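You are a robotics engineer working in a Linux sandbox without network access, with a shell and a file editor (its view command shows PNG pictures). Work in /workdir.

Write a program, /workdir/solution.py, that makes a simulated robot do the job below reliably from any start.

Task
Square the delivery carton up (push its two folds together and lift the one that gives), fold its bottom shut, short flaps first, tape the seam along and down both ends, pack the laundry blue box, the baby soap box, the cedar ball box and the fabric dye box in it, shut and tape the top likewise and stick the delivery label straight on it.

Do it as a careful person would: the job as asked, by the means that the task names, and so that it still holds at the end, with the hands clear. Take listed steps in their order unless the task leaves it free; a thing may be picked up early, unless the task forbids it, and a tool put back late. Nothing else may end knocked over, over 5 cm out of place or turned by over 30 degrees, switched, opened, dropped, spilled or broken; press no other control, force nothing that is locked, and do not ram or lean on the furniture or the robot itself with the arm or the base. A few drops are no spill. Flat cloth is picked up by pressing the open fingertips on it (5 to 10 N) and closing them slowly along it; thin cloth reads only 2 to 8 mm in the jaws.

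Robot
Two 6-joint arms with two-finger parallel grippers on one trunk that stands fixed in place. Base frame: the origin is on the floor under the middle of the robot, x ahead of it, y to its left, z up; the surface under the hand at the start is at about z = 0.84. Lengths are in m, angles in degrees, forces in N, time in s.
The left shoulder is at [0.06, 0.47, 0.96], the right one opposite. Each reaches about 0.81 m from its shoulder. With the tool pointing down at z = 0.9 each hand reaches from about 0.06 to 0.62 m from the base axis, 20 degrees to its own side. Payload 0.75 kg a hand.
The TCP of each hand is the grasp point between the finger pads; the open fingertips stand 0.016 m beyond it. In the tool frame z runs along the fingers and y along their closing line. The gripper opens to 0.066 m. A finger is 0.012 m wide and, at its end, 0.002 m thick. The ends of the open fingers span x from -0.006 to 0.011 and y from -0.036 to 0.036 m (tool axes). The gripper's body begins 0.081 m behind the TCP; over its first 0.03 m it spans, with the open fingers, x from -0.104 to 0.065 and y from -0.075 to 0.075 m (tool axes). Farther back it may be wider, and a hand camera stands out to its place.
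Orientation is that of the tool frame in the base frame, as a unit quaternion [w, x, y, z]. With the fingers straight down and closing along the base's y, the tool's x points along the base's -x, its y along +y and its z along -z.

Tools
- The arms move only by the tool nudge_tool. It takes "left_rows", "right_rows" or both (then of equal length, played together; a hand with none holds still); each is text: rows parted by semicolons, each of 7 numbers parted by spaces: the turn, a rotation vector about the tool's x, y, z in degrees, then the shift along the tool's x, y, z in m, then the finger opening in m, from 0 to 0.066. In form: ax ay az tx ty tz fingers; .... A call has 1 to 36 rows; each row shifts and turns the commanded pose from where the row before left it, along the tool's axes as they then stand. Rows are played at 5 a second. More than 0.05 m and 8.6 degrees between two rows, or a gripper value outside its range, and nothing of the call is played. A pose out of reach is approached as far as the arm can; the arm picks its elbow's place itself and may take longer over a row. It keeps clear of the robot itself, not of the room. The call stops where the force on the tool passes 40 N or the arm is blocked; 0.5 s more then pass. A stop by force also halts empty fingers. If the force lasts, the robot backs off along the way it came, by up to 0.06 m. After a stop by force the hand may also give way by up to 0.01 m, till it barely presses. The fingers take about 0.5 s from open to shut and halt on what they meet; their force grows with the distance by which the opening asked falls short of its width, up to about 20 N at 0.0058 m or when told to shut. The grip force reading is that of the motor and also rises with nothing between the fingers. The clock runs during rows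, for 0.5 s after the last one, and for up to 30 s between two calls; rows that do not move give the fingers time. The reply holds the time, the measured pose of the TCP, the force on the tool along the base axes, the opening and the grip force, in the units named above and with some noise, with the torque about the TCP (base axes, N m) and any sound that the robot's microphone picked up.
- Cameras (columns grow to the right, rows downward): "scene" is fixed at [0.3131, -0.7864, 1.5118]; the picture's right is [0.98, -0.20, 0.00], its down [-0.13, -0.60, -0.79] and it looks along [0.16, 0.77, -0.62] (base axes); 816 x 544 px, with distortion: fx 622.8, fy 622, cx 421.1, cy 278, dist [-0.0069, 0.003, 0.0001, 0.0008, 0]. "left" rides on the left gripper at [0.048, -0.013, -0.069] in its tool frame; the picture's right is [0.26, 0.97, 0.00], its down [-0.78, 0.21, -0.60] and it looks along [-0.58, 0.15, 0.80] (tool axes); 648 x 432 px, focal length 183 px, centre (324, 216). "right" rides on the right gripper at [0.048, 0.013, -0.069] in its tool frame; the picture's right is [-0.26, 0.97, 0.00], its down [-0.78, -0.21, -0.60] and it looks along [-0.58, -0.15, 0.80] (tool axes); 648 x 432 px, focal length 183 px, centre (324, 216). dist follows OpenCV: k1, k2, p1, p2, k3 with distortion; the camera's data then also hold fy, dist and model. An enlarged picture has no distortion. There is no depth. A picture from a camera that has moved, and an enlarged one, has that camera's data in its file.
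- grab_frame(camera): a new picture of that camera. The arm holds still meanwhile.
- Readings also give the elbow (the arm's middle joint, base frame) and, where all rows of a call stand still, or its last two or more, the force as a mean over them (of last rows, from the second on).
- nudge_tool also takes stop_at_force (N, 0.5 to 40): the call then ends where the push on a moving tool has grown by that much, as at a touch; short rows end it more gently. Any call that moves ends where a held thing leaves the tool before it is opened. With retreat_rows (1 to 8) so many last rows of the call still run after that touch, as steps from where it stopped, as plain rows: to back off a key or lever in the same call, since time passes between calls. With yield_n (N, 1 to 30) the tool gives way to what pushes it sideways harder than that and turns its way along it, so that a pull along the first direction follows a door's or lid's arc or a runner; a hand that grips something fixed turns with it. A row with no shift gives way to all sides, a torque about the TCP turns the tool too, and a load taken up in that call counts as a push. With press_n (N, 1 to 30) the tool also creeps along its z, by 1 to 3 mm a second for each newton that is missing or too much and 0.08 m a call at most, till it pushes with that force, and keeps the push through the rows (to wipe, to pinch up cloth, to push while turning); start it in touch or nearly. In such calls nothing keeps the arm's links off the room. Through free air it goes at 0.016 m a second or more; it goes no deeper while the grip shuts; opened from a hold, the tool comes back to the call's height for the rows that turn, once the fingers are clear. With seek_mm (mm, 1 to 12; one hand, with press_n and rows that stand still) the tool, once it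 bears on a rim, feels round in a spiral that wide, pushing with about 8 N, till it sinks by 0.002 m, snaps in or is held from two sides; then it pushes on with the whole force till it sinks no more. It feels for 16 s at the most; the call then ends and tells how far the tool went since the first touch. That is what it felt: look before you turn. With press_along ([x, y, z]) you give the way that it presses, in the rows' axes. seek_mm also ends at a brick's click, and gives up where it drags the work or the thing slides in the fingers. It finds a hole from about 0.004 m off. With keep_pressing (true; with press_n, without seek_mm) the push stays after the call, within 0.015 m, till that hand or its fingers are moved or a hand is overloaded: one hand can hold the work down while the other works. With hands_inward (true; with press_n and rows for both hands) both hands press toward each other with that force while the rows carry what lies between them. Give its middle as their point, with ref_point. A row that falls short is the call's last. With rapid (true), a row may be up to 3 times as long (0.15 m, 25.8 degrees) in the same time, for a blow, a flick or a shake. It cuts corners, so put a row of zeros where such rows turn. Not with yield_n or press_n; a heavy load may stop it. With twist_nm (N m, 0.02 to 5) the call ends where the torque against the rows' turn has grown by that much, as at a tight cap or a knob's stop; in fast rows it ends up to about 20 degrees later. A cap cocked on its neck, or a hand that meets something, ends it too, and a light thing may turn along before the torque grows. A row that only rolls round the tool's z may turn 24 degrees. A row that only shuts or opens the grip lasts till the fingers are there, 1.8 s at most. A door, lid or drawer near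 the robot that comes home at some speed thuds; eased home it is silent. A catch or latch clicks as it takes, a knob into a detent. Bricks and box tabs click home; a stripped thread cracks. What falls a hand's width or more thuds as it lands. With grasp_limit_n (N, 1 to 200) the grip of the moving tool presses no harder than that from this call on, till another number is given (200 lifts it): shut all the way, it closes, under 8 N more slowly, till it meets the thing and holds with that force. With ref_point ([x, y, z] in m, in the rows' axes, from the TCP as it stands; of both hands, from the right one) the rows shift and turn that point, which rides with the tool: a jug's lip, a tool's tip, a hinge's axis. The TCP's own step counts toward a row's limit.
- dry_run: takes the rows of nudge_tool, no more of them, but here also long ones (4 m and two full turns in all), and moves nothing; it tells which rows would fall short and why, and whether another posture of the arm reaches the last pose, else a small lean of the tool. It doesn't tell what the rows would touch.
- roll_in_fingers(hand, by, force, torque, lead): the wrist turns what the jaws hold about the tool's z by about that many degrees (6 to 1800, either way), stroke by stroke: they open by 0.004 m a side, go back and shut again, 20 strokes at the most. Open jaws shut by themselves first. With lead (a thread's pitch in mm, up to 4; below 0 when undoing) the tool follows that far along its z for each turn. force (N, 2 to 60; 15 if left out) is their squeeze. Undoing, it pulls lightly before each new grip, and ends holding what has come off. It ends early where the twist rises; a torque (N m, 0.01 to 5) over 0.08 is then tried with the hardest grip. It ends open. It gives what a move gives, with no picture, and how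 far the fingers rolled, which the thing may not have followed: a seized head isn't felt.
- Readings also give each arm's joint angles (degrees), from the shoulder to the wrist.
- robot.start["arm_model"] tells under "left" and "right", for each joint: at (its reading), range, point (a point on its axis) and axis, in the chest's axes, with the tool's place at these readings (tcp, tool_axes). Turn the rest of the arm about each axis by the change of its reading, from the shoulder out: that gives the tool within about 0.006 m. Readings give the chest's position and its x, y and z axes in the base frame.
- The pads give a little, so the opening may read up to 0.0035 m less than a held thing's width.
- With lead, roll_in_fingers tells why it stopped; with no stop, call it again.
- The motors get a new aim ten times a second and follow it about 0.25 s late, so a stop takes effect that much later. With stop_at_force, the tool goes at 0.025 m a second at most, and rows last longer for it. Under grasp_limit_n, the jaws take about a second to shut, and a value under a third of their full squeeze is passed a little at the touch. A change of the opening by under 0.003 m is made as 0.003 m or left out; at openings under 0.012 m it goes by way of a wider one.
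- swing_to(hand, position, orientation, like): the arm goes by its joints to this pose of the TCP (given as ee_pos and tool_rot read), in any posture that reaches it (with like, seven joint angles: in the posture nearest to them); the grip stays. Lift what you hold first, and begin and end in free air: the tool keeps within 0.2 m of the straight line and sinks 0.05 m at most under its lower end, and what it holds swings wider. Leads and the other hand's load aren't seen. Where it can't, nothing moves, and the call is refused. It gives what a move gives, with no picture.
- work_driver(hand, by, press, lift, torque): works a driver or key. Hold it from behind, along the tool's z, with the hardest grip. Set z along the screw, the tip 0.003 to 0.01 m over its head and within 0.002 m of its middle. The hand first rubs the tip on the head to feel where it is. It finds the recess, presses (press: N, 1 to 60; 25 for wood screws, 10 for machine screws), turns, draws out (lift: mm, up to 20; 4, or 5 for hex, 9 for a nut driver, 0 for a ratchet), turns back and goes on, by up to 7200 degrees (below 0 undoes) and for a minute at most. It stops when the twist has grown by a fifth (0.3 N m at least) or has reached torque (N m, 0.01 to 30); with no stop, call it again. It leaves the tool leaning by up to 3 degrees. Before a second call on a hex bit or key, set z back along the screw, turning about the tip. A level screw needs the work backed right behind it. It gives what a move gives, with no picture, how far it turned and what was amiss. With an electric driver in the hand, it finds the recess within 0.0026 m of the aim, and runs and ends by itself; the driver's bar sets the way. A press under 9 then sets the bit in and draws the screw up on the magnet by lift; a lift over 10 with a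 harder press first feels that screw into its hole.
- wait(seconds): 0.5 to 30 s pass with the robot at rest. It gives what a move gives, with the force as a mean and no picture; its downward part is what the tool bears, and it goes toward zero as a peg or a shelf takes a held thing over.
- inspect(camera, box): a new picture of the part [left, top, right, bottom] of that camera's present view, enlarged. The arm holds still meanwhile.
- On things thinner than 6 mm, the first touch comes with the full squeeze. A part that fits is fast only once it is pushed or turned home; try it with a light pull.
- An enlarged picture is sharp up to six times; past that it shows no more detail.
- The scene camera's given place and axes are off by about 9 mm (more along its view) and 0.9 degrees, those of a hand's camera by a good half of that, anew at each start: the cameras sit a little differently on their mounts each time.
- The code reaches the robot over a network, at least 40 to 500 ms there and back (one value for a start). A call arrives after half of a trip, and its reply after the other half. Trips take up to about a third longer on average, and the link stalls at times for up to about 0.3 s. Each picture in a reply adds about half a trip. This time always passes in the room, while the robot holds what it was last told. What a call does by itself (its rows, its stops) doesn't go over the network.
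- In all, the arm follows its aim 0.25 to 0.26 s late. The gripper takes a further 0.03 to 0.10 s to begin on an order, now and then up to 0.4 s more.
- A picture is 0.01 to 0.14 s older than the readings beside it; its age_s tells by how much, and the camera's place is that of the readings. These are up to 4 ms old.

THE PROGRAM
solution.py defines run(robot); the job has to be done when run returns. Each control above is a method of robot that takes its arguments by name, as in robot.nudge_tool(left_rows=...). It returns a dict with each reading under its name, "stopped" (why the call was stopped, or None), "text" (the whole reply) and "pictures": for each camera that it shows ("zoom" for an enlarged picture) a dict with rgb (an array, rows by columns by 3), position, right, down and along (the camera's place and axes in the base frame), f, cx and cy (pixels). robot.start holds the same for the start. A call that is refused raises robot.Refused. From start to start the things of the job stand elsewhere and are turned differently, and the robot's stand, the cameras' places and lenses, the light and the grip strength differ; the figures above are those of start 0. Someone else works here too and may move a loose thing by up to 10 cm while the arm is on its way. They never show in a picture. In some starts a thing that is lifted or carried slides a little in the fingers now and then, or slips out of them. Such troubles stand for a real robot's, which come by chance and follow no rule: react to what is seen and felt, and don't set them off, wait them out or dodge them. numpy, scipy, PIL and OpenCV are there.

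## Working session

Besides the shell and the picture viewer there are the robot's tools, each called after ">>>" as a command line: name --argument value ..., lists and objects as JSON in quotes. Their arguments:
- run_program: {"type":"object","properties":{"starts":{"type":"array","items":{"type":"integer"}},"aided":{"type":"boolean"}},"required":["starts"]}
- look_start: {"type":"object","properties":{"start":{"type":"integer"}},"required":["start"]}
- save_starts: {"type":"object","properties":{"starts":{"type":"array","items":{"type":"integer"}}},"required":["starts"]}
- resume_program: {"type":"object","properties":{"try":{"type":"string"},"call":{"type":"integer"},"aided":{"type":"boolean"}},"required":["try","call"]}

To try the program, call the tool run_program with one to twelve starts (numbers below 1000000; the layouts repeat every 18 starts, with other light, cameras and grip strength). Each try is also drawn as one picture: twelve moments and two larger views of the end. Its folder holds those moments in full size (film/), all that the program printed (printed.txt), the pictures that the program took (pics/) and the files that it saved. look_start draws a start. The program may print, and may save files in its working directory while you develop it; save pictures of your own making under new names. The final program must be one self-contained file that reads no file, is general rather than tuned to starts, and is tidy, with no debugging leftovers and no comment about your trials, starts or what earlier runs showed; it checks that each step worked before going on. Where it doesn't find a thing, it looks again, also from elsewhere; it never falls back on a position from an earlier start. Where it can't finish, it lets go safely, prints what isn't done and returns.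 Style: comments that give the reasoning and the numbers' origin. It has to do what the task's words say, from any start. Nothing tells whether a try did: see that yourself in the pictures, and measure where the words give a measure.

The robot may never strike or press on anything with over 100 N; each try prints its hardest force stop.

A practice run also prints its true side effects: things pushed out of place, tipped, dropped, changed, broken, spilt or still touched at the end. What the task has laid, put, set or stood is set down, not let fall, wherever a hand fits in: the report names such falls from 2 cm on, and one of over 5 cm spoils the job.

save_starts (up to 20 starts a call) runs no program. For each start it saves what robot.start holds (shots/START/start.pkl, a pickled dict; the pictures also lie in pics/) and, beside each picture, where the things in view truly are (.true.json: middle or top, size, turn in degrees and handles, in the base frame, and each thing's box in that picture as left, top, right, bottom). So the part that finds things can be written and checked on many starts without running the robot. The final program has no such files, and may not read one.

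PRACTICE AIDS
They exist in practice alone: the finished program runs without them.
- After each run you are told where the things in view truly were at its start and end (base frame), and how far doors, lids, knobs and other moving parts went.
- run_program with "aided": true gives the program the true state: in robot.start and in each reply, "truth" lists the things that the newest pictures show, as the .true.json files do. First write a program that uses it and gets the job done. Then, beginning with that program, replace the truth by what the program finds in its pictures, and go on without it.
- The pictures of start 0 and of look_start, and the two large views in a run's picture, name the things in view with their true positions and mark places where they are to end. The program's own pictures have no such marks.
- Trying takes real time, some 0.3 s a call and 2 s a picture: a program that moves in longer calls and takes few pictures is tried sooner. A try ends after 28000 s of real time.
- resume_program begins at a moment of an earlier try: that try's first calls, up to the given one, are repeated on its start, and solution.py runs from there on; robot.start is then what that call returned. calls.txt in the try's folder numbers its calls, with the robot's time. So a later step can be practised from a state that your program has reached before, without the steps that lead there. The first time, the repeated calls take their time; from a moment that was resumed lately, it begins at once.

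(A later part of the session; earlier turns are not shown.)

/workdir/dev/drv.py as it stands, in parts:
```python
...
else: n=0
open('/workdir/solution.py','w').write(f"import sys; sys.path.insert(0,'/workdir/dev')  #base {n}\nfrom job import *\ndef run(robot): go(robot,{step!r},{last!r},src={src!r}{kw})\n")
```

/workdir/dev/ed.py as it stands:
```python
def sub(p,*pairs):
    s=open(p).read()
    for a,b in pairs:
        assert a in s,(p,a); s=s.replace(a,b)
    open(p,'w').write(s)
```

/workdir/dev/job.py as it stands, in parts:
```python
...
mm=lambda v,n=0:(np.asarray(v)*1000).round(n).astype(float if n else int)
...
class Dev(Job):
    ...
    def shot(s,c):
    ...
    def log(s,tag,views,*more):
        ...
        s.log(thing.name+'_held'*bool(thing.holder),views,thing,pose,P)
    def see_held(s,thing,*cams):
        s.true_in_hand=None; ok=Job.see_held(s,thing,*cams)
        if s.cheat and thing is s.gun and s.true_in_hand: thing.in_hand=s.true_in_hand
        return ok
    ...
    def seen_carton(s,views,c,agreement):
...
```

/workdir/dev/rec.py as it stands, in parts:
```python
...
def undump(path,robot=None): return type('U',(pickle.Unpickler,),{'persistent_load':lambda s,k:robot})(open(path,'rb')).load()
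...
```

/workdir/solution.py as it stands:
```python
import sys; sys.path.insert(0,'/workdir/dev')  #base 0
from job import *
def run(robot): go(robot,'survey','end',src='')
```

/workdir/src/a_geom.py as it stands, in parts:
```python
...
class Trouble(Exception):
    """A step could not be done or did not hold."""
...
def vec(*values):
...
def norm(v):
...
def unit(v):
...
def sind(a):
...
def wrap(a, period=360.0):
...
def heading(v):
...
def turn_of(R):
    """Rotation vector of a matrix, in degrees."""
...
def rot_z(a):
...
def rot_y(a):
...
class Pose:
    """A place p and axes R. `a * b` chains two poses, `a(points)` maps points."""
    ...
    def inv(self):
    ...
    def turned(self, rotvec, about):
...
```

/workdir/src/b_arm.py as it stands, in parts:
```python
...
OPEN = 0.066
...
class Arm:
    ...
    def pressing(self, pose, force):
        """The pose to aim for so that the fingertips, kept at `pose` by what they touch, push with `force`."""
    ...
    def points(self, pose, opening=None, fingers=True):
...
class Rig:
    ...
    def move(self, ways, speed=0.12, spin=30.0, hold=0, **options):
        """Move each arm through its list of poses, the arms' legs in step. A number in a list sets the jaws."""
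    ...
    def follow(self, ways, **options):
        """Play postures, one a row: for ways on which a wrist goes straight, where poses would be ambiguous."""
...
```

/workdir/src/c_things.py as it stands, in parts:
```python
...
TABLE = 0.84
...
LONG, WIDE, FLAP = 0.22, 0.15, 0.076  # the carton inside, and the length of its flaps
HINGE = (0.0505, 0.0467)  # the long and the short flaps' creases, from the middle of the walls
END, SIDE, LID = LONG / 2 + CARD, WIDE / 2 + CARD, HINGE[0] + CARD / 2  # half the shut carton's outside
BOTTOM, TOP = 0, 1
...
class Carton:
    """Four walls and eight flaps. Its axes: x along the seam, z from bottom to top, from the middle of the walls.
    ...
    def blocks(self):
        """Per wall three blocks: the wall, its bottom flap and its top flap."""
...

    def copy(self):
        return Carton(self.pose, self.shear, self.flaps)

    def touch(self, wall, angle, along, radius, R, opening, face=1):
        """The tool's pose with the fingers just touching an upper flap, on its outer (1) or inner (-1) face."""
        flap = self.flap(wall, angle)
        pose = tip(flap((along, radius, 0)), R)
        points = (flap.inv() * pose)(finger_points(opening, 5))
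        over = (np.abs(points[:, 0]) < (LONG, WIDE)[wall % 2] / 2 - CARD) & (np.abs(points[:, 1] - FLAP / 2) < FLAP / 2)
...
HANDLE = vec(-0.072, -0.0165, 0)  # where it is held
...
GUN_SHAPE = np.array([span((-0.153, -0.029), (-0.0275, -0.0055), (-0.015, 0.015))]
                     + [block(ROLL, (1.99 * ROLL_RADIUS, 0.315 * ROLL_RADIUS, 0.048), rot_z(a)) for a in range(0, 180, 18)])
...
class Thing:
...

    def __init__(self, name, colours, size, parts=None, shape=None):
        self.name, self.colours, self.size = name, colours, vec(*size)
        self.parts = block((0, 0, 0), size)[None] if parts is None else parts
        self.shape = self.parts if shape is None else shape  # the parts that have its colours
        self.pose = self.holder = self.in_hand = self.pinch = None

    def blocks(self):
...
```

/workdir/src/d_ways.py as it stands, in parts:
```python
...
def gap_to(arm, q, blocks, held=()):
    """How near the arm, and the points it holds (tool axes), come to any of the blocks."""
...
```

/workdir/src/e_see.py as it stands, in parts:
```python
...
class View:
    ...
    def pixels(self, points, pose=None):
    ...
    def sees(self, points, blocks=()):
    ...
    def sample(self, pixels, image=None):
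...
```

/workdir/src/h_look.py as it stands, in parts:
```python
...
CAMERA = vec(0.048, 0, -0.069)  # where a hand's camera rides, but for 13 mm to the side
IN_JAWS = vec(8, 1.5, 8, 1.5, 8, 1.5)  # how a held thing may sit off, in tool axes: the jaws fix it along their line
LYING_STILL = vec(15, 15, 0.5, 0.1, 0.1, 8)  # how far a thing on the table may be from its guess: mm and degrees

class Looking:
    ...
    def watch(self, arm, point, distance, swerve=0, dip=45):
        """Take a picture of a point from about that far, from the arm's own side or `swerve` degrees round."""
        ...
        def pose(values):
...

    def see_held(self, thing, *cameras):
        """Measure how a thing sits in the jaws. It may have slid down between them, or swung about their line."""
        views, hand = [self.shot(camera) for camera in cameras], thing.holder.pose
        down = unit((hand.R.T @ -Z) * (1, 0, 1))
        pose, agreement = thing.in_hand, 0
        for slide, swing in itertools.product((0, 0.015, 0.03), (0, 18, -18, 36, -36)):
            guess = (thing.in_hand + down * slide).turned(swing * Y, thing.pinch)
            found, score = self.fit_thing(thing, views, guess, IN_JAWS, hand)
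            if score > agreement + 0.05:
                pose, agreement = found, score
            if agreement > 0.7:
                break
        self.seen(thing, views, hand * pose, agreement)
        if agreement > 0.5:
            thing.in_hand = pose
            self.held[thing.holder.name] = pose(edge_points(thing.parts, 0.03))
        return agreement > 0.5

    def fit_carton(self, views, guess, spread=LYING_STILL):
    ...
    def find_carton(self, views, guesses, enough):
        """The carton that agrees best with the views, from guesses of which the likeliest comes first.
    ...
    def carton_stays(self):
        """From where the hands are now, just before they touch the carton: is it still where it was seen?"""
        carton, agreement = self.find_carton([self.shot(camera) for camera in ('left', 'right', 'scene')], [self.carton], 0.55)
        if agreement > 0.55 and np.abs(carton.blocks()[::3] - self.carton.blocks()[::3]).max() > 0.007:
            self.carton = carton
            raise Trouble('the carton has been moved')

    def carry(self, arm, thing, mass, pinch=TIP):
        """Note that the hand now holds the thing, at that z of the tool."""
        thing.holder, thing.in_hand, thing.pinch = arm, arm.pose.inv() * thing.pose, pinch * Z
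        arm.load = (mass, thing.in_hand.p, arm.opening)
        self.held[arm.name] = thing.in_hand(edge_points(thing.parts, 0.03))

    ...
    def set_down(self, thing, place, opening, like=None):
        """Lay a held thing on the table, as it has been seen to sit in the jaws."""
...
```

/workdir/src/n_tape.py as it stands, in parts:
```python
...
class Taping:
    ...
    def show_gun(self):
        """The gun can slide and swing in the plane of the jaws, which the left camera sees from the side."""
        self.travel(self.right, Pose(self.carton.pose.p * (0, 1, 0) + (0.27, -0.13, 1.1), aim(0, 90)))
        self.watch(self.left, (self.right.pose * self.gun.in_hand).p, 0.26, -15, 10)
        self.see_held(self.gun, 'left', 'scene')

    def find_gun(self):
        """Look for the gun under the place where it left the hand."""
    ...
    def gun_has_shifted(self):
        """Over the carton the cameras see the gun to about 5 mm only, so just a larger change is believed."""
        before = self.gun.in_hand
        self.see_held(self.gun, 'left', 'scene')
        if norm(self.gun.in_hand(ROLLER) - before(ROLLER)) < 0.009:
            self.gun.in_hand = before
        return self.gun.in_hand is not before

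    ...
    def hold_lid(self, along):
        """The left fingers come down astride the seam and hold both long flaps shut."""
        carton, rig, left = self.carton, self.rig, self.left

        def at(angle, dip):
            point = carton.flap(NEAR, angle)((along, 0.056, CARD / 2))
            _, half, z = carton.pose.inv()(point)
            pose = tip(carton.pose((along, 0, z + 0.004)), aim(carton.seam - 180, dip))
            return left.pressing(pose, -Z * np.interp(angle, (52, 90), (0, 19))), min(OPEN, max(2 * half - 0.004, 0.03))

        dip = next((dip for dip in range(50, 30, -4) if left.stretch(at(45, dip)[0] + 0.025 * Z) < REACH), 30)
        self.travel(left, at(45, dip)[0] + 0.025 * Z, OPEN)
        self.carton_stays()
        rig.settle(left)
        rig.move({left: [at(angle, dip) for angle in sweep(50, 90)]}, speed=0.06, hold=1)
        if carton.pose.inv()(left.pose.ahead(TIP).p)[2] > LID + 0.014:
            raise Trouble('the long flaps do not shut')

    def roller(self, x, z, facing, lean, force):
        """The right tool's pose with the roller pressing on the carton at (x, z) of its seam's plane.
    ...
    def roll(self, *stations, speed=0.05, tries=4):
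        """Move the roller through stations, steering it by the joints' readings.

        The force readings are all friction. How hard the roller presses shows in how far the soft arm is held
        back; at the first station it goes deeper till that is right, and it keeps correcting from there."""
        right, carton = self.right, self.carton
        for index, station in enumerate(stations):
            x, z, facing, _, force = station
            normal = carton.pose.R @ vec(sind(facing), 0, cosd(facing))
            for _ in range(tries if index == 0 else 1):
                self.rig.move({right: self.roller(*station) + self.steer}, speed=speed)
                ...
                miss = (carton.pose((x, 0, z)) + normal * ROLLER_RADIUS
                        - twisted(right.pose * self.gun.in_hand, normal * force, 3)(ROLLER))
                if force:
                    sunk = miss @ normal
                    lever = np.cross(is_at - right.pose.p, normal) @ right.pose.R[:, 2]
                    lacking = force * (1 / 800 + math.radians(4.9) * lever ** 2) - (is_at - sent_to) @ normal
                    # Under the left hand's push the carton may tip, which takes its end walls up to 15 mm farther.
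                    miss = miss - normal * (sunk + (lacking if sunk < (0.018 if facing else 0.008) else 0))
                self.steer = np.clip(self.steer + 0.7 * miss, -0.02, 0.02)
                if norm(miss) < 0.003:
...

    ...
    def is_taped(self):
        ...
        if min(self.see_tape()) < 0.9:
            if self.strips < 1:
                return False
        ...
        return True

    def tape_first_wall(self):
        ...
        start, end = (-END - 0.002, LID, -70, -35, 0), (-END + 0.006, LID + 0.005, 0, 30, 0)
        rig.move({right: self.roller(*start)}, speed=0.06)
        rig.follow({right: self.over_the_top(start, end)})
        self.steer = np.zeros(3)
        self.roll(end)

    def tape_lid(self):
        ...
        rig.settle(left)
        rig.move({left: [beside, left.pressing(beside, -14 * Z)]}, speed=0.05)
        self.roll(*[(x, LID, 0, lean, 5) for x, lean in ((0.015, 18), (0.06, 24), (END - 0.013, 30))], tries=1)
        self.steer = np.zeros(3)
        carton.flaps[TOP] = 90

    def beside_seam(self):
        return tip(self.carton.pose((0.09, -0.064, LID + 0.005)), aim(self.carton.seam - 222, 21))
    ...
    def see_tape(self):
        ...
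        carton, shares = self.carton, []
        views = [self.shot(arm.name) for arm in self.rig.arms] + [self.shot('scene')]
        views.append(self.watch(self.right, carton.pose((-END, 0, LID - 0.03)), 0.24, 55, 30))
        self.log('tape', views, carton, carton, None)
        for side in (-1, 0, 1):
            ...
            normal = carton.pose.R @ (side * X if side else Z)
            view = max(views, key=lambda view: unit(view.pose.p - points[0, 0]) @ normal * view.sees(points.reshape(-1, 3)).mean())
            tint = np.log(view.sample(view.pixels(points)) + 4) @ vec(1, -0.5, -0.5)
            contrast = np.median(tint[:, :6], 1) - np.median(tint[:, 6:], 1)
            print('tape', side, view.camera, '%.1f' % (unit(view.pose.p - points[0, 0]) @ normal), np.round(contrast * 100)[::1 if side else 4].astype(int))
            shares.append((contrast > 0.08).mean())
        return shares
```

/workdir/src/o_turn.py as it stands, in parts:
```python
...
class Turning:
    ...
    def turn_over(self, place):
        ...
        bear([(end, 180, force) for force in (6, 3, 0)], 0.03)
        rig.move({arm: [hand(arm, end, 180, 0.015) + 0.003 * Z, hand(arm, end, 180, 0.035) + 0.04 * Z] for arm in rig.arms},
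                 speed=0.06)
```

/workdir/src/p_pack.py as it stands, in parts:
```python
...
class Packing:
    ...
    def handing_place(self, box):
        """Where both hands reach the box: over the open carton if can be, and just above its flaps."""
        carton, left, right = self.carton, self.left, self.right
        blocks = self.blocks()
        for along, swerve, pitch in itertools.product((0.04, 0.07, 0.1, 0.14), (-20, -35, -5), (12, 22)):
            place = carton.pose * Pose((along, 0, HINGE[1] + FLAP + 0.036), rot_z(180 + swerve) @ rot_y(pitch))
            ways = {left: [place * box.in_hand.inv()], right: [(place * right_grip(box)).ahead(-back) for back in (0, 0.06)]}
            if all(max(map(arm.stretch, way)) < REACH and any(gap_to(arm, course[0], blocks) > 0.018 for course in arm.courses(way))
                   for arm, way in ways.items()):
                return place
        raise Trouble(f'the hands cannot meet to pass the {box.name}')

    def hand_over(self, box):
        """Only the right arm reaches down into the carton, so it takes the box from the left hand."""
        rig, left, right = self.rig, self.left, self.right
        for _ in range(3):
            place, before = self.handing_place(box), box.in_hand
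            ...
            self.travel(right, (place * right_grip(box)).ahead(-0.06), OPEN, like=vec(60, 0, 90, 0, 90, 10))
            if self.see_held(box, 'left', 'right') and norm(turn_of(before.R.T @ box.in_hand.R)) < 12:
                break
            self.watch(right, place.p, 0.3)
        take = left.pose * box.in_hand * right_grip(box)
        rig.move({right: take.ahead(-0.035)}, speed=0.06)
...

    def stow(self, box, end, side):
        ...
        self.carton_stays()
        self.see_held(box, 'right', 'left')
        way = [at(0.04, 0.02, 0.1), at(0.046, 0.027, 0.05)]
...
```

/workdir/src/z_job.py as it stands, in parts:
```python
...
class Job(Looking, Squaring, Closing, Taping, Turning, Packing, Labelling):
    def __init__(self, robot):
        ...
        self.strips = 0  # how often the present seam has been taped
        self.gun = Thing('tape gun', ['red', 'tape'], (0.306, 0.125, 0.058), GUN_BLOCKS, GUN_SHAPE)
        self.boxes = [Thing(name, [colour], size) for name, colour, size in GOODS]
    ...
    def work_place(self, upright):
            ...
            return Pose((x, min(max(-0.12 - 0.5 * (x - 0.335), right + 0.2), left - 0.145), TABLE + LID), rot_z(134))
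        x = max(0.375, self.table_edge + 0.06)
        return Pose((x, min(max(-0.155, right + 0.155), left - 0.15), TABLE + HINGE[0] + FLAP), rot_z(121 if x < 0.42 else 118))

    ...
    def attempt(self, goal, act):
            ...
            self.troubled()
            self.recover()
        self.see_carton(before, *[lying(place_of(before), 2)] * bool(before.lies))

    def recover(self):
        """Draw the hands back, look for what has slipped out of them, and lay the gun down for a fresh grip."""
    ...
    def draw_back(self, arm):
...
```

View /tmp/m.png

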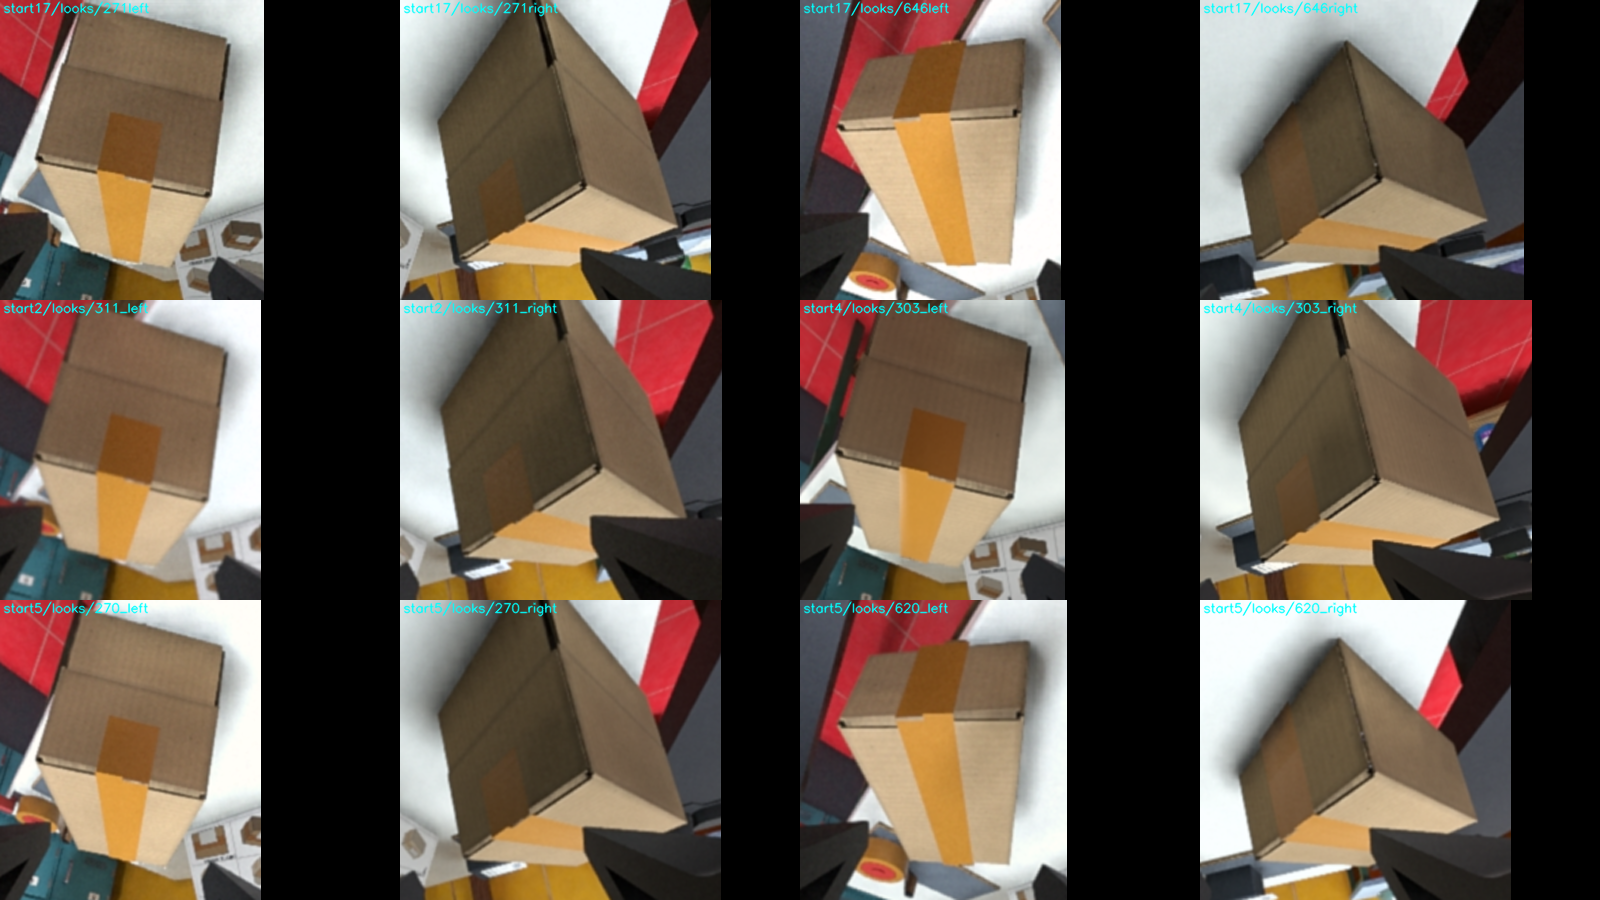

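```bash
cd /workdir
cat > /tmp/e.py <<'E'
import sys; sys.path.insert(0,'/workdir/dev')
from ed import sub
sub('src/c_things.py',
('''    def copy(self):
        return Carton(self.pose, self.shear, self.flaps)
''','''    def copy(self):
        return Carton(self.pose, self.shear, self.flaps)

    def come_to_rest(self):
        """Stand level on the table again, after a hand has tipped it."""
        self.pose = Pose(self.pose.p, rot_z(self.seam))
        self.pose += Z * (TABLE - self.blocks()[..., 2].min())
'''),
('''    def __init__(self, name, colours, size, parts=None, shape=None):
        self.name, self.colours, self.size = name, colours, vec(*size)
''','''    def __init__(self, name, colours, size, parts=None, shape=None, handle=0 * X):
        self.name, self.colours, self.size, self.handle = name, colours, vec(*size), handle
'''))
sub('src/z_job.py',
("GUN_BLOCKS, GUN_SHAPE)","GUN_BLOCKS, GUN_SHAPE, HANDLE)"),
('''        x = max(0.375, self.table_edge + 0.06)
''','''        # On its open flaps it tips easily, so it goes as far onto the table as the left hand can follow.
        x = max(0.375, min(self.table_edge + 0.095, 0.415), self.table_edge + 0.06)
'''),
("rot_z(121 if x < 0.42 else 118))","rot_z(np.interp(x, (0.39, 0.43), (121, 118))))"),
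('''            self.recover()
''','''            self.recover()
        if not self.carton.lies and abs(self.carton.pose.R[2, 2]) < 1:
            self.carton.come_to_rest()
'''))
sub('src/h_look.py',
("IN_JAWS = vec(8, 1.5, 8, 1.5, 8, 1.5)  # how a held thing may sit off, in tool axes: the jaws fix it along their line\n",
 "IN_JAWS = vec(8, 1.5, 8, 1.5, 8, 1.5)  # how a held thing may sit off, in tool axes: the jaws fix it along their line\n"
 "HELD_DOWN = vec(8, 8, 3, 2, 2, 2)  # how the carton may slide and tip under the hands\n"),
('''    def see_held(self, thing, *cameras):
        """Measure how a thing sits in the jaws. It may have slid down between them, or swung about their line."""
        views, hand = [self.shot(camera) for camera in cameras], thing.holder.pose
''','''    def shots(self, *cameras):
        return [self.shot(camera) for camera in cameras]

    def see_held(self, thing, views):
        """Measure how a thing sits in the jaws. It may have slid down between them, or swung about their line."""
        hand = thing.holder.pose
        spread = IN_JAWS * (1 if thing is self.gun else vec(1, 1, 1, 3, 1, 3))  # a box is held at the fingertips only
'''),
("(0, 18, -18, 36, -36)):","(0, 18, -18, 36, -36, 54, -54)):"),
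("guess, IN_JAWS, hand)","guess, spread, hand)"),
('''        carton, agreement = self.find_carton([self.shot(camera) for camera in ('left', 'right', 'scene')], [self.carton], 0.55)
        if agreement > 0.55 and np.abs(carton.blocks()[::3] - self.carton.blocks()[::3]).max() > 0.007:
            self.carton = carton
            raise Trouble('the carton has been moved')
''','''        carton, agreement = self.find_carton(self.shots('left', 'right', 'scene'), [self.carton], 0.55)
        # From so near, with the hands in the way, a corner may seem up to 10 mm off.
        if agreement > 0.55 and np.abs(carton.blocks()[::3] - self.carton.blocks()[::3]).max() > 0.015:
            self.carton = carton
            raise Trouble('the carton has been moved')

    def track_carton(self):
        """While the left hand holds the carton's lid down: follow how it has slid or tipped. Returns the views."""
        views = self.shots('left', 'scene')
        carton, agreement = self.fit_carton(views, self.carton, HELD_DOWN)
        self.seen_carton(views, carton, agreement)
        if agreement < 0.4:
            raise Trouble('the carton is no longer under the left hand')
        if agreement > 0.6:
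            self.carton.pose = carton.pose
        return views
'''),
('''        """Note that the hand now holds the thing, at that z of the tool."""
        thing.holder, thing.in_hand, thing.pinch = arm, arm.pose.inv() * thing.pose, pinch * Z
''','''        """Note that the hand now holds the thing, at that z of the tool. The jaws have squared and centred it."""
        seat = arm.pose.inv() * thing.pose
        seat = seat.turned(np.degrees(np.cross(seat.R[:, 1], Y)) * np.sign(seat.R[1, 1]), pinch * Z)
        thing.holder, thing.in_hand, thing.pinch = arm, seat - Y * seat(thing.handle)[1], pinch * Z
'''))
sub('src/n_tape.py',
("self.see_held(self.gun, 'left', 'scene')\n\n    def find_gun","self.see_held(self.gun, self.shots('left', 'scene'))\n\n    def find_gun"),
('''        before = self.gun.in_hand
        self.see_held(self.gun, 'left', 'scene')
''','''        before = self.gun.in_hand
        self.see_held(self.gun, self.track_carton())
'''),
('''            raise Trouble('the long flaps do not shut')
''','''            raise Trouble('the long flaps do not shut')
        carton.flaps[TOP] = 90
'''),
('''                if force:
                    sunk = miss @ normal
''','''                if norm(is_at - sent_to) > 0.028:
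                    raise Trouble('the roller is caught')
                if force:
                    sunk = miss @ normal
'''),
('''                    # Under the left hand's push the carton may tip, which takes its end walls up to 15 mm farther.
                    miss = miss - normal * (sunk + (lacking if sunk < (0.018 if facing else 0.008) else 0))
''','''                    # Deeper than this the roller has missed the surface, or is pushing the carton away.
                    miss = miss - normal * (sunk + (lacking if sunk < (0.014 if facing else 0.008) else 0))
'''),
('''        rig.move({right: self.roller(*start)}, speed=0.06)
        rig.follow(''','''        rig.move({right: self.roller(*start)}, speed=0.06)
        self.track_carton()
        rig.follow('''),
('''        rig.move({left: [beside, left.pressing(beside, -14 * Z)]}, speed=0.05)
        self.roll(*[(x, LID, 0, lean, 5) for x, lean in ((0.015, 18), (0.06, 24), (END - 0.013, 30))], tries=1)
        self.steer = np.zeros(3)
        carton.flaps[TOP] = 90
''','''        rig.move({left: [beside, left.pressing(beside, -14 * Z)]}, speed=0.05)
        self.track_carton()
        self.roll(*[(x, LID, 0, lean, 5) for x, lean in ((0.015, 18), (0.06, 24), (END - 0.013, 30))], tries=1)
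        self.steer = np.zeros(3)
        self.track_carton()
'''),
("if self.strips < 1:","if self.strips < 3:"),
('''        views = [self.shot(arm.name) for arm in self.rig.arms] + [self.shot('scene')]
        views.append(self.watch(self.right, carton.pose((-END, 0, LID - 0.03)), 0.24, 55, 30))
''','''        views = self.shots('left', 'right', 'scene') + [self.watch(self.right, carton.pose((-END, 0, LID - 0.03)), 0.24, 55, 30)]
'''),
('''            view = max(views, key=lambda view: unit(view.pose.p - points[0, 0]) @ normal * view.sees(points.reshape(-1, 3)).mean())
            tint = np.log(view.sample(view.pixels(points)) + 4) @ vec(1, -0.5, -0.5)
            contrast = np.median(tint[:, :6], 1) - np.median(tint[:, 6:], 1)
            print('tape', side, view.camera, '%.1f' % (unit(view.pose.p - points[0, 0]) @ normal), np.round(contrast * 100)[::1 if side else 4].astype(int))
            shares.append((contrast > 0.08).mean())
        return shares
''','''            contrast = np.full(len(spots), -np.inf)
            for view in views:
                if unit(view.pose.p - points[0, 0]) @ normal > 0.3:
                    tint = np.log(view.sample(view.pixels(points)) + 4) @ vec(1, -0.5, -0.5)
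                    seen = view.sees(points.reshape(-1, 3)).reshape(tint.shape).all(1)
                    contrast[seen] = np.maximum(contrast, np.median(tint[:, :6], 1) - np.median(tint[:, 6:], 1))[seen]
            contrast = contrast[np.isfinite(contrast)]
            print('tape', side, np.round(contrast * 100)[::2 if side else 4].astype(int))
            # Tape is 0.11 browner in deep shade and 0.6 in the light; bare card differs by 0.03.
            shares.append((contrast > 0.06).mean() if len(contrast) else 1)
        return shares
'''))
sub('src/o_turn.py',
('''        rig.move({arm: [hand(arm, end, 180, 0.015) + 0.003 * Z, hand(arm, end, 180, 0.035) + 0.04 * Z] for arm in rig.arms},
                 speed=0.06)
''','''        rig.move({arm: hand(arm, end, 180, 0.012) + 0.003 * Z for arm in rig.arms}, speed=0.06)
        for arm in rig.arms:
            self.draw_back(arm)
'''))
sub('src/p_pack.py',
('''        """Where both hands reach the box: over the open carton if can be, and just above its flaps."""''',
 '''        """Where both hands reach the box: as near the open carton's middle as can be, in case it falls."""'''),
('''        for along, swerve, pitch in itertools.product((0.04, 0.07, 0.1, 0.14), (-20, -35, -5), (12, 22)):
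            place = carton.pose * Pose((along, 0, HINGE[1] + FLAP + 0.036), rot_z(180 + swerve) @ rot_y(pitch))
''','''        for along, across, pitch, toward in itertools.product(np.arange(0.03, 0.2, 0.015), (0.015, 0.04), (-10, 0, 12, 25, 40),
                                                              (-85, -78, -95, -65)):
            height = HINGE[1] + FLAP + 0.05 + box.size[0] / 2 * sind(abs(pitch))
            place = Pose(carton.pose((along, across, height)), rot_z(toward) @ rot_y(pitch))
'''),
("gap_to(arm, course[0], blocks) > 0.018 for","gap_to(arm, course[0], blocks) > 0.025 for"),
('''            if self.see_held(box, 'left', 'right') and norm(turn_of(before.R.T @ box.in_hand.R)) < 12:
                break
            self.watch(right, place.p, 0.3)
''','''            if self.see_held(box, self.shots('left', 'right')) and norm(turn_of(before.R.T @ box.in_hand.R)) < 12:
                break
            self.see_held(box, [self.watch(right, place.p, 0.25, 20, 20), *self.shots('left', 'scene')])
        else:
            self.set_down(box, box.pose, OPEN)
            raise Trouble(f'the {box.name} does not sit well in the left hand')
'''),
("self.see_held(box, 'right', 'left')","self.see_held(box, self.shots('right', 'left'))"))
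sub('dev/job.py',("def see_held(s,thing,*cams):","def see_held(s,thing,cams):"),("Job.see_held(s,thing,*cams)","Job.see_held(s,thing,cams)"))
E
python3 /tmp/e.py; grep -n "see_held\|self.shot(" src/l_square.py src/m_close.py src/q_label.py; grep -n "__iadd__\|def __add__\|def __sub__" src/a_geom.py; cat src/l_square.py src/m_close.py
```

```text
src/l_square.py:88:            views = [self.shot(camera) for camera in ('left', 'scene')]
src/q_label.py:16:        views = [self.shot(camera) for camera in ('left', 'right', 'scene')]
src/q_label.py:36:        view, place = self.shot('scene'), label([(x, y, 0) for x in (-0.02, 0, 0.02, 0.04) for y in (-0.03, 0, 0.03)])
120:    def __add__(self, shift):
123:    def __sub__(self, shift):
from h_look import *
# ---------------------------------------------------------------- squaring the carton

OVERBEND = 132  # the corners keep six tenths of this; much less lets the tube fall flat again


def sweep(start, end):
    return np.linspace(start, end, 2 + int(abs(end - start) / 6))


class Squaring:
    def open_tube(self):
        """The left fingertips push against the left fold's flap and hold the lower wall by the 4 mm that its own flap
        stands out. The right ones push the right fold toward them and lift it."""
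        rig, left, right = self.rig, self.left, self.right
        place = place_of(self.carton)
        across = -0.04  # lifted any farther from the left hand, the carton would tip and slip from under it

        def lip(x, z):
            """The left tool with its foremost corner x beyond the lower flap's edge."""
            return tip(place((x - HINGE[0] - FLAP + 0.006 * sind(slant), along, z)), place.R @ aim(slant, 42, 90))

        def fold(angle, radius=WIDE - 0.007, dip=None):
            """The right tool with its rear finger at the fold: alone, it fits between that and the tape gun's board."""
            R = place.R @ aim(90, dip or np.interp(angle, (0, 14, 45, 90), (83, 66, 62, 40)), 90)
            return tip(place((across, -LONG / 2 - radius * cosd(angle), 0.003 + radius * sind(angle))) + R[:, 1] * OPEN / 2, R)

        for slant, along in ((-25, 0), (-35, 0), (-45, 0.01), (-55, 0.025), (-62, 0.042), (-62, 0.06)):
            if left.stretch(lip(0.01, 0)) < REACH:
                break
        gap = distances(place([(across, -LONG / 2 - WIDE, 0.005)]), self.boards[0].blocks()).min()
        beside = fold(0, WIDE + np.clip(gap - 0.007, 0.003, 0.007))
        self.travel(right, beside + 0.05 * Z, OPEN)
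        self.travel(left, lip(-0.01, 0.05), 0)
        self.carton_stays()
        rig.move({left: lip(-0.01, 0.012), right: beside + 0.016 * Z}, speed=0.06)
        rig.settle(left, right)
        # The lip is only 3.5 mm high, so the left fingers feel for the table first.
        rig.move({left: left.pressing(lip(-0.01, 0), -3 * Z), right: beside}, speed=0.03)
        table = left.pose.ahead(TIP).p[2] - TABLE
        self.note(f'felt {table:.4f} {slant} gap {gap:.3f}')
        rig.move({left: lip(-0.01, table + 0.008)}, speed=0.03)
        rig.settle(left, within=0.0008)
        rig.move({left: lip(0.007, table + 0.008)}, speed=0.03)
        rig.move({left: left.pressing(lip(0.007, table + CARD), -9 * Z)}, speed=0.03)
        reached = 0
        for angle in (0, 8, 18, 40, OVERBEND):
            self.note(f'lift {reached} {left.pose.ahead(TIP).p[2] - TABLE - table:.4f}')
            if left.pose.ahead(TIP).p[2] < TABLE + table + CARD / 3:
                break  # the left fingers have dropped off the lip
            rig.move({right: [fold(angle) for angle in sweep(reached, angle)]}, speed=0.07 if angle else 0.03)
            reached = angle
        else:
            self.dwell()
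        back = [fold(angle, dip=40) for angle in sweep(OVERBEND, 60)] if reached == OVERBEND else map(fold, sweep(reached, 2))
        rig.move({right: list(back)}, speed=0.07)
        rig.move({right: right.goal.ahead(-0.06), left: [lip(0.004, 0.012), lip(-0.04, 0.03)]}, speed=0.08)
        self.carton = lying(place, 78 if reached == OVERBEND else 3)

    def stand_tube(self, goal):
        """The right jaws reach into the tube and take its upper wall behind the flap's crease. They push it square,
        and stand it on its top flaps at `goal`, with the wall that they hold toward the robot."""
        rig, right = self.rig, self.right
        place, shear = place_of(self.carton), self.carton.shear
        grip = tip(vec(0, WIDE / 2 + CARD / 2, 0.009 - HINGE[0]), EYE)

        def at(angle):
            carton = lying(place, angle)
            return carton.pose * (grip + vec(-cosd(angle), sind(angle) - 1, 0) * WIDE / 2)

        self.travel(right, at(shear).ahead(-0.11), 0.04, like=vec(85, 15, 125, -95, 87, -127))
        self.carton_stays()
        rig.move({right: at(shear).ahead(-0.05)})
        rig.settle(right)
        rig.move({right: [at(shear), 0.0]}, speed=0.08, hold=2)
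        if not 0.001 < right.opening < 0.006:
            raise Trouble('the wall is not between the jaws')
        # Bent to their stop at 135 degrees, the corners come to rest square. The table's friction holds the lower wall.
        for shift, press in ((-0.035, 5), (0, 8), (0, 8)):
            if shear > 86:
                break
            place = place + shift * Y
            rig.move({right: at(shear) + 0.004 * Z}, speed=0.08)
            rig.move({right: [right.pressing(at(angle), -press * Z) for angle in sweep(shear, 135)]}, speed=0.07)
            self.dwell()
            rig.move({right: [right.pressing(at(angle), -press * Z) for angle in sweep(135, 92)]}, speed=0.07)
            rig.move({right: at(90) + 0.012 * Z}, speed=0.06)
            views = [self.shot(camera) for camera in ('left', 'scene')]
            carton, agreement = self.fit_carton(views, lying(place + 0.012 * Z, 85), vec(5, 15, 3, 1, 1, 2))
            self.seen_carton(views, carton, agreement)
            shear = carton.shear if agreement > 0.6 else 80
        right.load = (0.12, -grip.p, right.opening)
        end = Pose(goal.p, goal.R @ np.diag([-1.0, 1, -1])) * grip
        rig.move({right: at(90) + vec(-0.02, -0.02, 0.065)})
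        last = right.posture(end + 0.035 * Z, right.q_goal)
        if last is None:
            raise Trouble('the carton cannot be turned upright')
        way = [right.forward(q) for q in np.linspace(right.q_goal, last, 14)]
        self.carton = Carton(goal, 90)
        rig.move({right: [pose + Z * max(0, TABLE + 0.03 - Carton(pose * grip.inv(), 90).blocks()[..., 2].min())
                          for pose in way]}, speed=0.15)
        rig.move({right: [end + 0.015 * Z, end - 0.001 * Z]}, speed=0.05)
        right.load = None
        rig.move({right: 0.03}, hold=2)
        rig.move({right: end.ahead(-0.1)})
from l_square import *
# ---------------------------------------------------------------- shutting an end


CREASED = 84  # short flaps that rest any higher jam the long ones
WRIST_LIMIT = 117  # the level right hand turns no farther left than this, beside the carton


def crease_force(bend):
    """A long crease takes about 7.5 N at 58 mm, once it is bent by 20 degrees; a short one two thirds of that."""
    return 7.5 * min(max(bend / 20, 0), 1)


class Closing:
    """Folds the flaps of the end that faces up."""

    def fold_short_flaps(self):
        # Both flaps are pushed at once, so the forces cancel; two fingertips on each keep the open tube square.
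        carton, rig = self.carton, self.rig
        taped = carton.flaps[BOTTOM, NEAR] > 45
        grip = {self.left: OPEN, self.right: 0.012 if taped else OPEN}

        def at(arm, angle):
            wall = LEFT if arm is self.left else RIGHT
            R = (aim(carton.seam - 180, np.interp(angle, (0, 90), (28, 37))) if arm is self.left
                 else aim(min(carton.seam, WRIST_LIMIT if taped else 180), np.interp(angle, (0, 90), (12, 42))))
            pose = carton.touch(wall, angle, 0, np.interp(angle, (30, 100), (0.058, 0.05)), R, grip[arm])
            return pose, -carton.flap(wall, angle).R[:, 2] * crease_force(angle) * 0.66

        for arm in (self.right, self.left):
            self.travel(arm, at(arm, -25)[0] + 0.02 * Z, grip[arm])
        self.carton_stays()
        rig.move({arm: [arm.pressing(*at(arm, angle)) for angle in sweep(-25, 104)] for arm in rig.arms}, speed=0.08)
        self.dwell()
        rig.move({arm: [at(arm, angle)[0] for angle in sweep(100, 35)] for arm in rig.arms}, speed=0.1)
        rig.move({arm: arm.goal.ahead(-0.03) + 0.03 * Z for arm in rig.arms})
        carton.flaps[TOP, [LEFT, RIGHT]] = 66

    def dwell(self):
        """Card that is held bent for ten seconds keeps six tenths of the bend."""
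        self.rig.take(self.robot.wait(seconds=10))

    def crease_short_flaps(self):
        for wall in (RIGHT, LEFT):
            bend = self.carton.flaps[TOP, wall]
            if bend <= CREASED:
                self.crease_short_flap(wall, 0.017 if bend < 75 else 0.011)

    def crease_short_flap(self, wall, opening):
        """Bend a short flap far into the empty carton, so that it stays shut by itself.

        The right fingers go down astride the wall and close: the forces stay within the hand."""
        carton, rig, right = self.carton, self.rig, self.right
        side = 1 if wall == LEFT else -1
        down = tip(carton.pose((side * (END - 0.006), -0.012, HINGE[1] - 0.023)), aim(carton.seam - 90, 80))
        self.travel(right, tip(down.ahead(TIP).p + 0.08 * Z, aim(carton.seam - 90, 72)), OPEN)
        rig.settle(right)
        rig.move({right: [down, opening]}, speed=0.06, hold=1)
        self.dwell()
        rig.move({right: [OPEN, tip(down.ahead(TIP).p + 0.08 * Z, aim(carton.seam - 90, 72))]}, speed=0.08)
        carton.flaps[TOP, wall] = 89

    def long_flap(self, arm, angle, along, begin=None):
        """Where a hand is when it has pushed its long flap to that angle; with `begin`, leaning into the push."""
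        carton = self.carton
        if arm is self.left:
            # The fingers are turned toward the flap by more than they taper, so that their tip is what touches.
            wall, R = FAR, aim(carton.seam - 204, np.interp(angle, (20, 90), (18, 31)))
            pose = carton.touch(FAR, angle, -along, np.interp(angle, (50, 90), (0.06, 0.064)), R, 0)
        else:
            wall, R = NEAR, aim(carton.seam - 90, np.interp(angle, (-50, 0, 90), (22, 40, 55)))
            pose = carton.touch(NEAR, angle, along, np.interp(angle, (30, 90), (0.06, 0.05)), R, OPEN)
        if begin is None:
            return pose
        return arm.pressing(pose, -carton.flap(wall, angle).R[:, 2] * crease_force(angle - begin))

    def long_flap_place(self, begin):
        """How far left of the middle the long flaps are pushed: as little as the left arm's reach allows."""
        return next((along for along in (0.03, 0.045, 0.06, 0.072) if self.left.stretch(
            self.long_flap(self.left, min(begin - 15, 0), along)) < REACH), 0.085)

    def fold_long_flaps(self):
        carton, rig, left, right = self.carton, self.rig, self.left, self.right
        along = self.long_flap_place(0)
        for arm, grip in ((right, OPEN), (left, 0)):
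            self.travel(arm, self.long_flap(arm, -18, along) + 0.02 * Z, grip)
        self.carton_stays()
        rig.move({arm: self.long_flap(arm, -18, along) for arm in rig.arms})
        rig.settle(*rig.arms)
        rig.move({arm: [self.long_flap(arm, angle, along, 0) for angle in sweep(-18, 92)] for arm in rig.arms}, speed=0.06)
        self.release_long_flaps({left: along, right: along})

    def release_long_flaps(self, along):
        carton, rig = self.carton, self.rig
        self.dwell()
        rig.move({arm: [self.long_flap(arm, angle, along[arm]) for angle in sweep(85, 30)] for arm in rig.arms}, speed=0.1)
        rig.move({arm: arm.goal.ahead(-0.04) + 0.02 * Z for arm in rig.arms})
        carton.flaps[TOP] = 54, 90, 54, 90

    def wedge(self, height):
        return tip(self.carton.pose((0, 0.028, HINGE[1] + height)), aim(self.carton.seam - 90, 82))

    def hold_short_flaps(self):
        """The right jaws spread between the edges of the short flaps and take them down.

        The edges catch on the tapering fingers and press the jaws together like a toggle. The jaws yield step by step,
        so that it does not snap through. Their opening tells how far up the fingers the edges sit."""
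        carton, rig, right = self.carton, self.rig, self.right
        self.travel(right, self.wedge(FLAP * cosd(carton.flaps[TOP, [LEFT, RIGHT]].min()) + 0.03), 0.03)
        self.carton_stays()
        rig.settle(right)
        rig.move({right: [self.wedge(0.017), OPEN]}, speed=0.06, hold=1)
        depth, grip = 0.014, OPEN
        for _ in range(10):
            rig.move({right: (self.wedge(-depth), grip)}, speed=0.04)
            caught = np.interp((LONG + CARD - right.opening) / 2 - FLAP, FINGER[:, 3], TIP - FINGER[:, 0])
            lack = (right.pose.p - self.wedge(-caught).p)[2]
            self.note(f'wedge {depth:.4f} {caught:.4f} {lack:.4f}')
            if lack < 0.001:
                break
            depth, grip = depth + min(lack, 0.004), min(grip, right.opening + 0.004)
        if lack > 0.006:
            raise Trouble('the short flaps do not go down')
        carton.flaps[TOP, [LEFT, RIGHT]] = 90

    def fold_long_flaps_over_goods(self):
        """Over the goods the short flaps cannot be bent far enough to stay shut, and standing up they would jam the
        long ones. So the right hand holds them, and the carton, while the left one folds the far flap over them.
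        Then the left hand holds that down while the right one folds the near flap."""
        carton, rig, left, right = self.carton, self.rig, self.left, self.right
        far, near = carton.flaps[TOP, [FAR, NEAR]]
        along = self.long_flap_place(far)
        if near < 10:
            self.hold_short_flaps()
        self.travel(left, self.long_flap(left, far - 16, along) + 0.01 * Z, 0)
        rig.settle(left)
        rig.move({left: [self.long_flap(left, angle, along, far) for angle in sweep(far - 16, 90)]}, speed=0.06)
        rig.move({left: left.pressing(self.long_flap(left, 90, along), -21 * Z)}, speed=0.04)
        if left.pose.p[2] > self.long_flap(left, 90, along).p[2] + 0.015:
            raise Trouble('the far flap does not go down')
        carton.flaps[TOP, FAR] = 90
        if near < 10:
            rig.move({right: [0.03, self.wedge(0.09)]}, speed=0.08)
        self.travel(right, self.long_flap(right, near - 16, along - 0.03), OPEN, like=vec(60, 0, 120, -40, 40, 50))
        rig.settle(right)
        rig.move({right: [self.long_flap(right, angle, along - 0.03, near) for angle in sweep(near - 16, 92)]}, speed=0.06)
        self.release_long_flaps({left: along, right: along - 0.03})
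```

```bash
cd /workdir; nproc; free -g | head -2; cat > /tmp/e.py <<'E'
import sys; sys.path.insert(0,'/workdir/dev')
from ed import sub
sub('src/z_job.py',("if not self.carton.lies and abs(self.carton.pose.R[2, 2]) < 1:","if not self.carton.lies:"))
sub('src/l_square.py',("[self.shot(camera) for camera in ('left', 'scene')]","self.shots('left', 'scene')"))
sub('src/q_label.py',("[self.shot(camera) for camera in ('left', 'right', 'scene')]","self.shots('left', 'right', 'scene')"))
E
python3 /tmp/e.py; cat > /tmp/t.py <<'E'
import sys; sys.path.insert(0,'/workdir/dev')
from job import *
import builtins
for n in (419,463,500):
    f=glob.glob(f'/workdir/runs/109_start2/looks/{n}*')[0]
    j,V,thing,pose,P=undump(f)[:5]; box=j.boxes[1]; box.handle=0*X; L=j.left
    j.seen=lambda thing,views,pose,a: print(n,'%.2f'%a,mm(pose.p-P.p,1),'yaw %.1f'%wrap(heading(pose.R[:,0])-heading(P.R[:,0]),180),'pitch %.0f'%math.degrees(math.asin(pose.R[2,0])))
    box.pose=L.pose*box.in_hand; print(box.in_hand.R[:,1].round(2)); j.carry(L,box,.06); print(box.in_hand.R[:,1].round(2),mm(box.in_hand.p))
    t=time.time(); Job.see_held(j,box,V); print(time.time()-t)
for run in ('109_start2','109_start4','109_start5'):
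    j=undump(f'/workdir/runs/{run}/before_pack1.pkl'); box=j.boxes[1]
    for sw in (0,20,40,-20):
        box.in_hand=tip(vec(-0.014,0,box.size[2]/2-0.021),aim(0,50,180)).inv(); box.in_hand=box.in_hand.turned(sw*Y,TIP*Z)
        try: p=j.handing_place(box); print(run,sw,mm(j.carton.pose.inv()(p.p)),round(heading(p.R[:,0])),round(math.degrees(math.asin(-p.R[2,0]))))
        except Trouble as e: print(run,sw,e)
E
python3 /tmp/t.py
```

```text
2
               total        used        free      shared  buff/cache   available
Mem:               3           0           3           0           0           3
[ 0.21 -0.96  0.18]
[ 0. -1.  0.] [15  0 22]
419 0.78 [-0.7 -0.8  0.4] yaw 0.0 pitch -13
0.04285740852355957
[ 0.21 -0.96  0.18]
[ 0. -1.  0.] [15  0 22]
463 0.66 [-0.5 -1.2 -1.2] yaw 0.2 pitch -29
0.7601981163024902
[ 0.21 -0.96  0.18]
[ 0. -1.  0.] [15  0 22]
500 0.85 [-0.1 -0.6 -0.8] yaw 1.3 pitch -55
0.1142573356628418
109_start2 0 [ 30  40 180] -78 -10
109_start2 20 [120  40 180] -78 -10
109_start2 40 the hands cannot meet to pass the baby soap box
109_start2 -20 [ 30  15 173] -85 0
109_start4 0 [105  40 180] -85 -10
109_start4 20 the hands cannot meet to pass the baby soap box
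109_start4 40 the hands cannot meet to pass the baby soap box
109_start4 -20 [ 45  15 173] -78 0
109_start5 0 [ 30  15 180] -85 -10
109_start5 20 [ 75  15 180] -78 -10
109_start5 40 the hands cannot meet to pass the baby soap box
109_start5 -20 [ 30  15 180] -85 -10
```

```bash
cd /workdir; cat > /tmp/e.py <<'E'
import sys; sys.path.insert(0,'/workdir/dev')
from ed import sub
sub('src/p_pack.py',
('''                return place
        raise Trouble(f'the hands cannot meet to pass the {box.name}')
''','''                return place
        self.put_box_back(box)

    def put_box_back(self, box):
        self.set_down(box, box.pose, OPEN)
        raise Trouble(f'the {box.name} did not sit well in the left hand')
'''),
('''            self.set_down(box, box.pose, OPEN)
            raise Trouble(f'the {box.name} does not sit well in the left hand')
''','''            self.put_box_back(box)
'''))
E
python3 /tmp/e.py; python3 dev/drv.py survey
```

```text
(no output)
```

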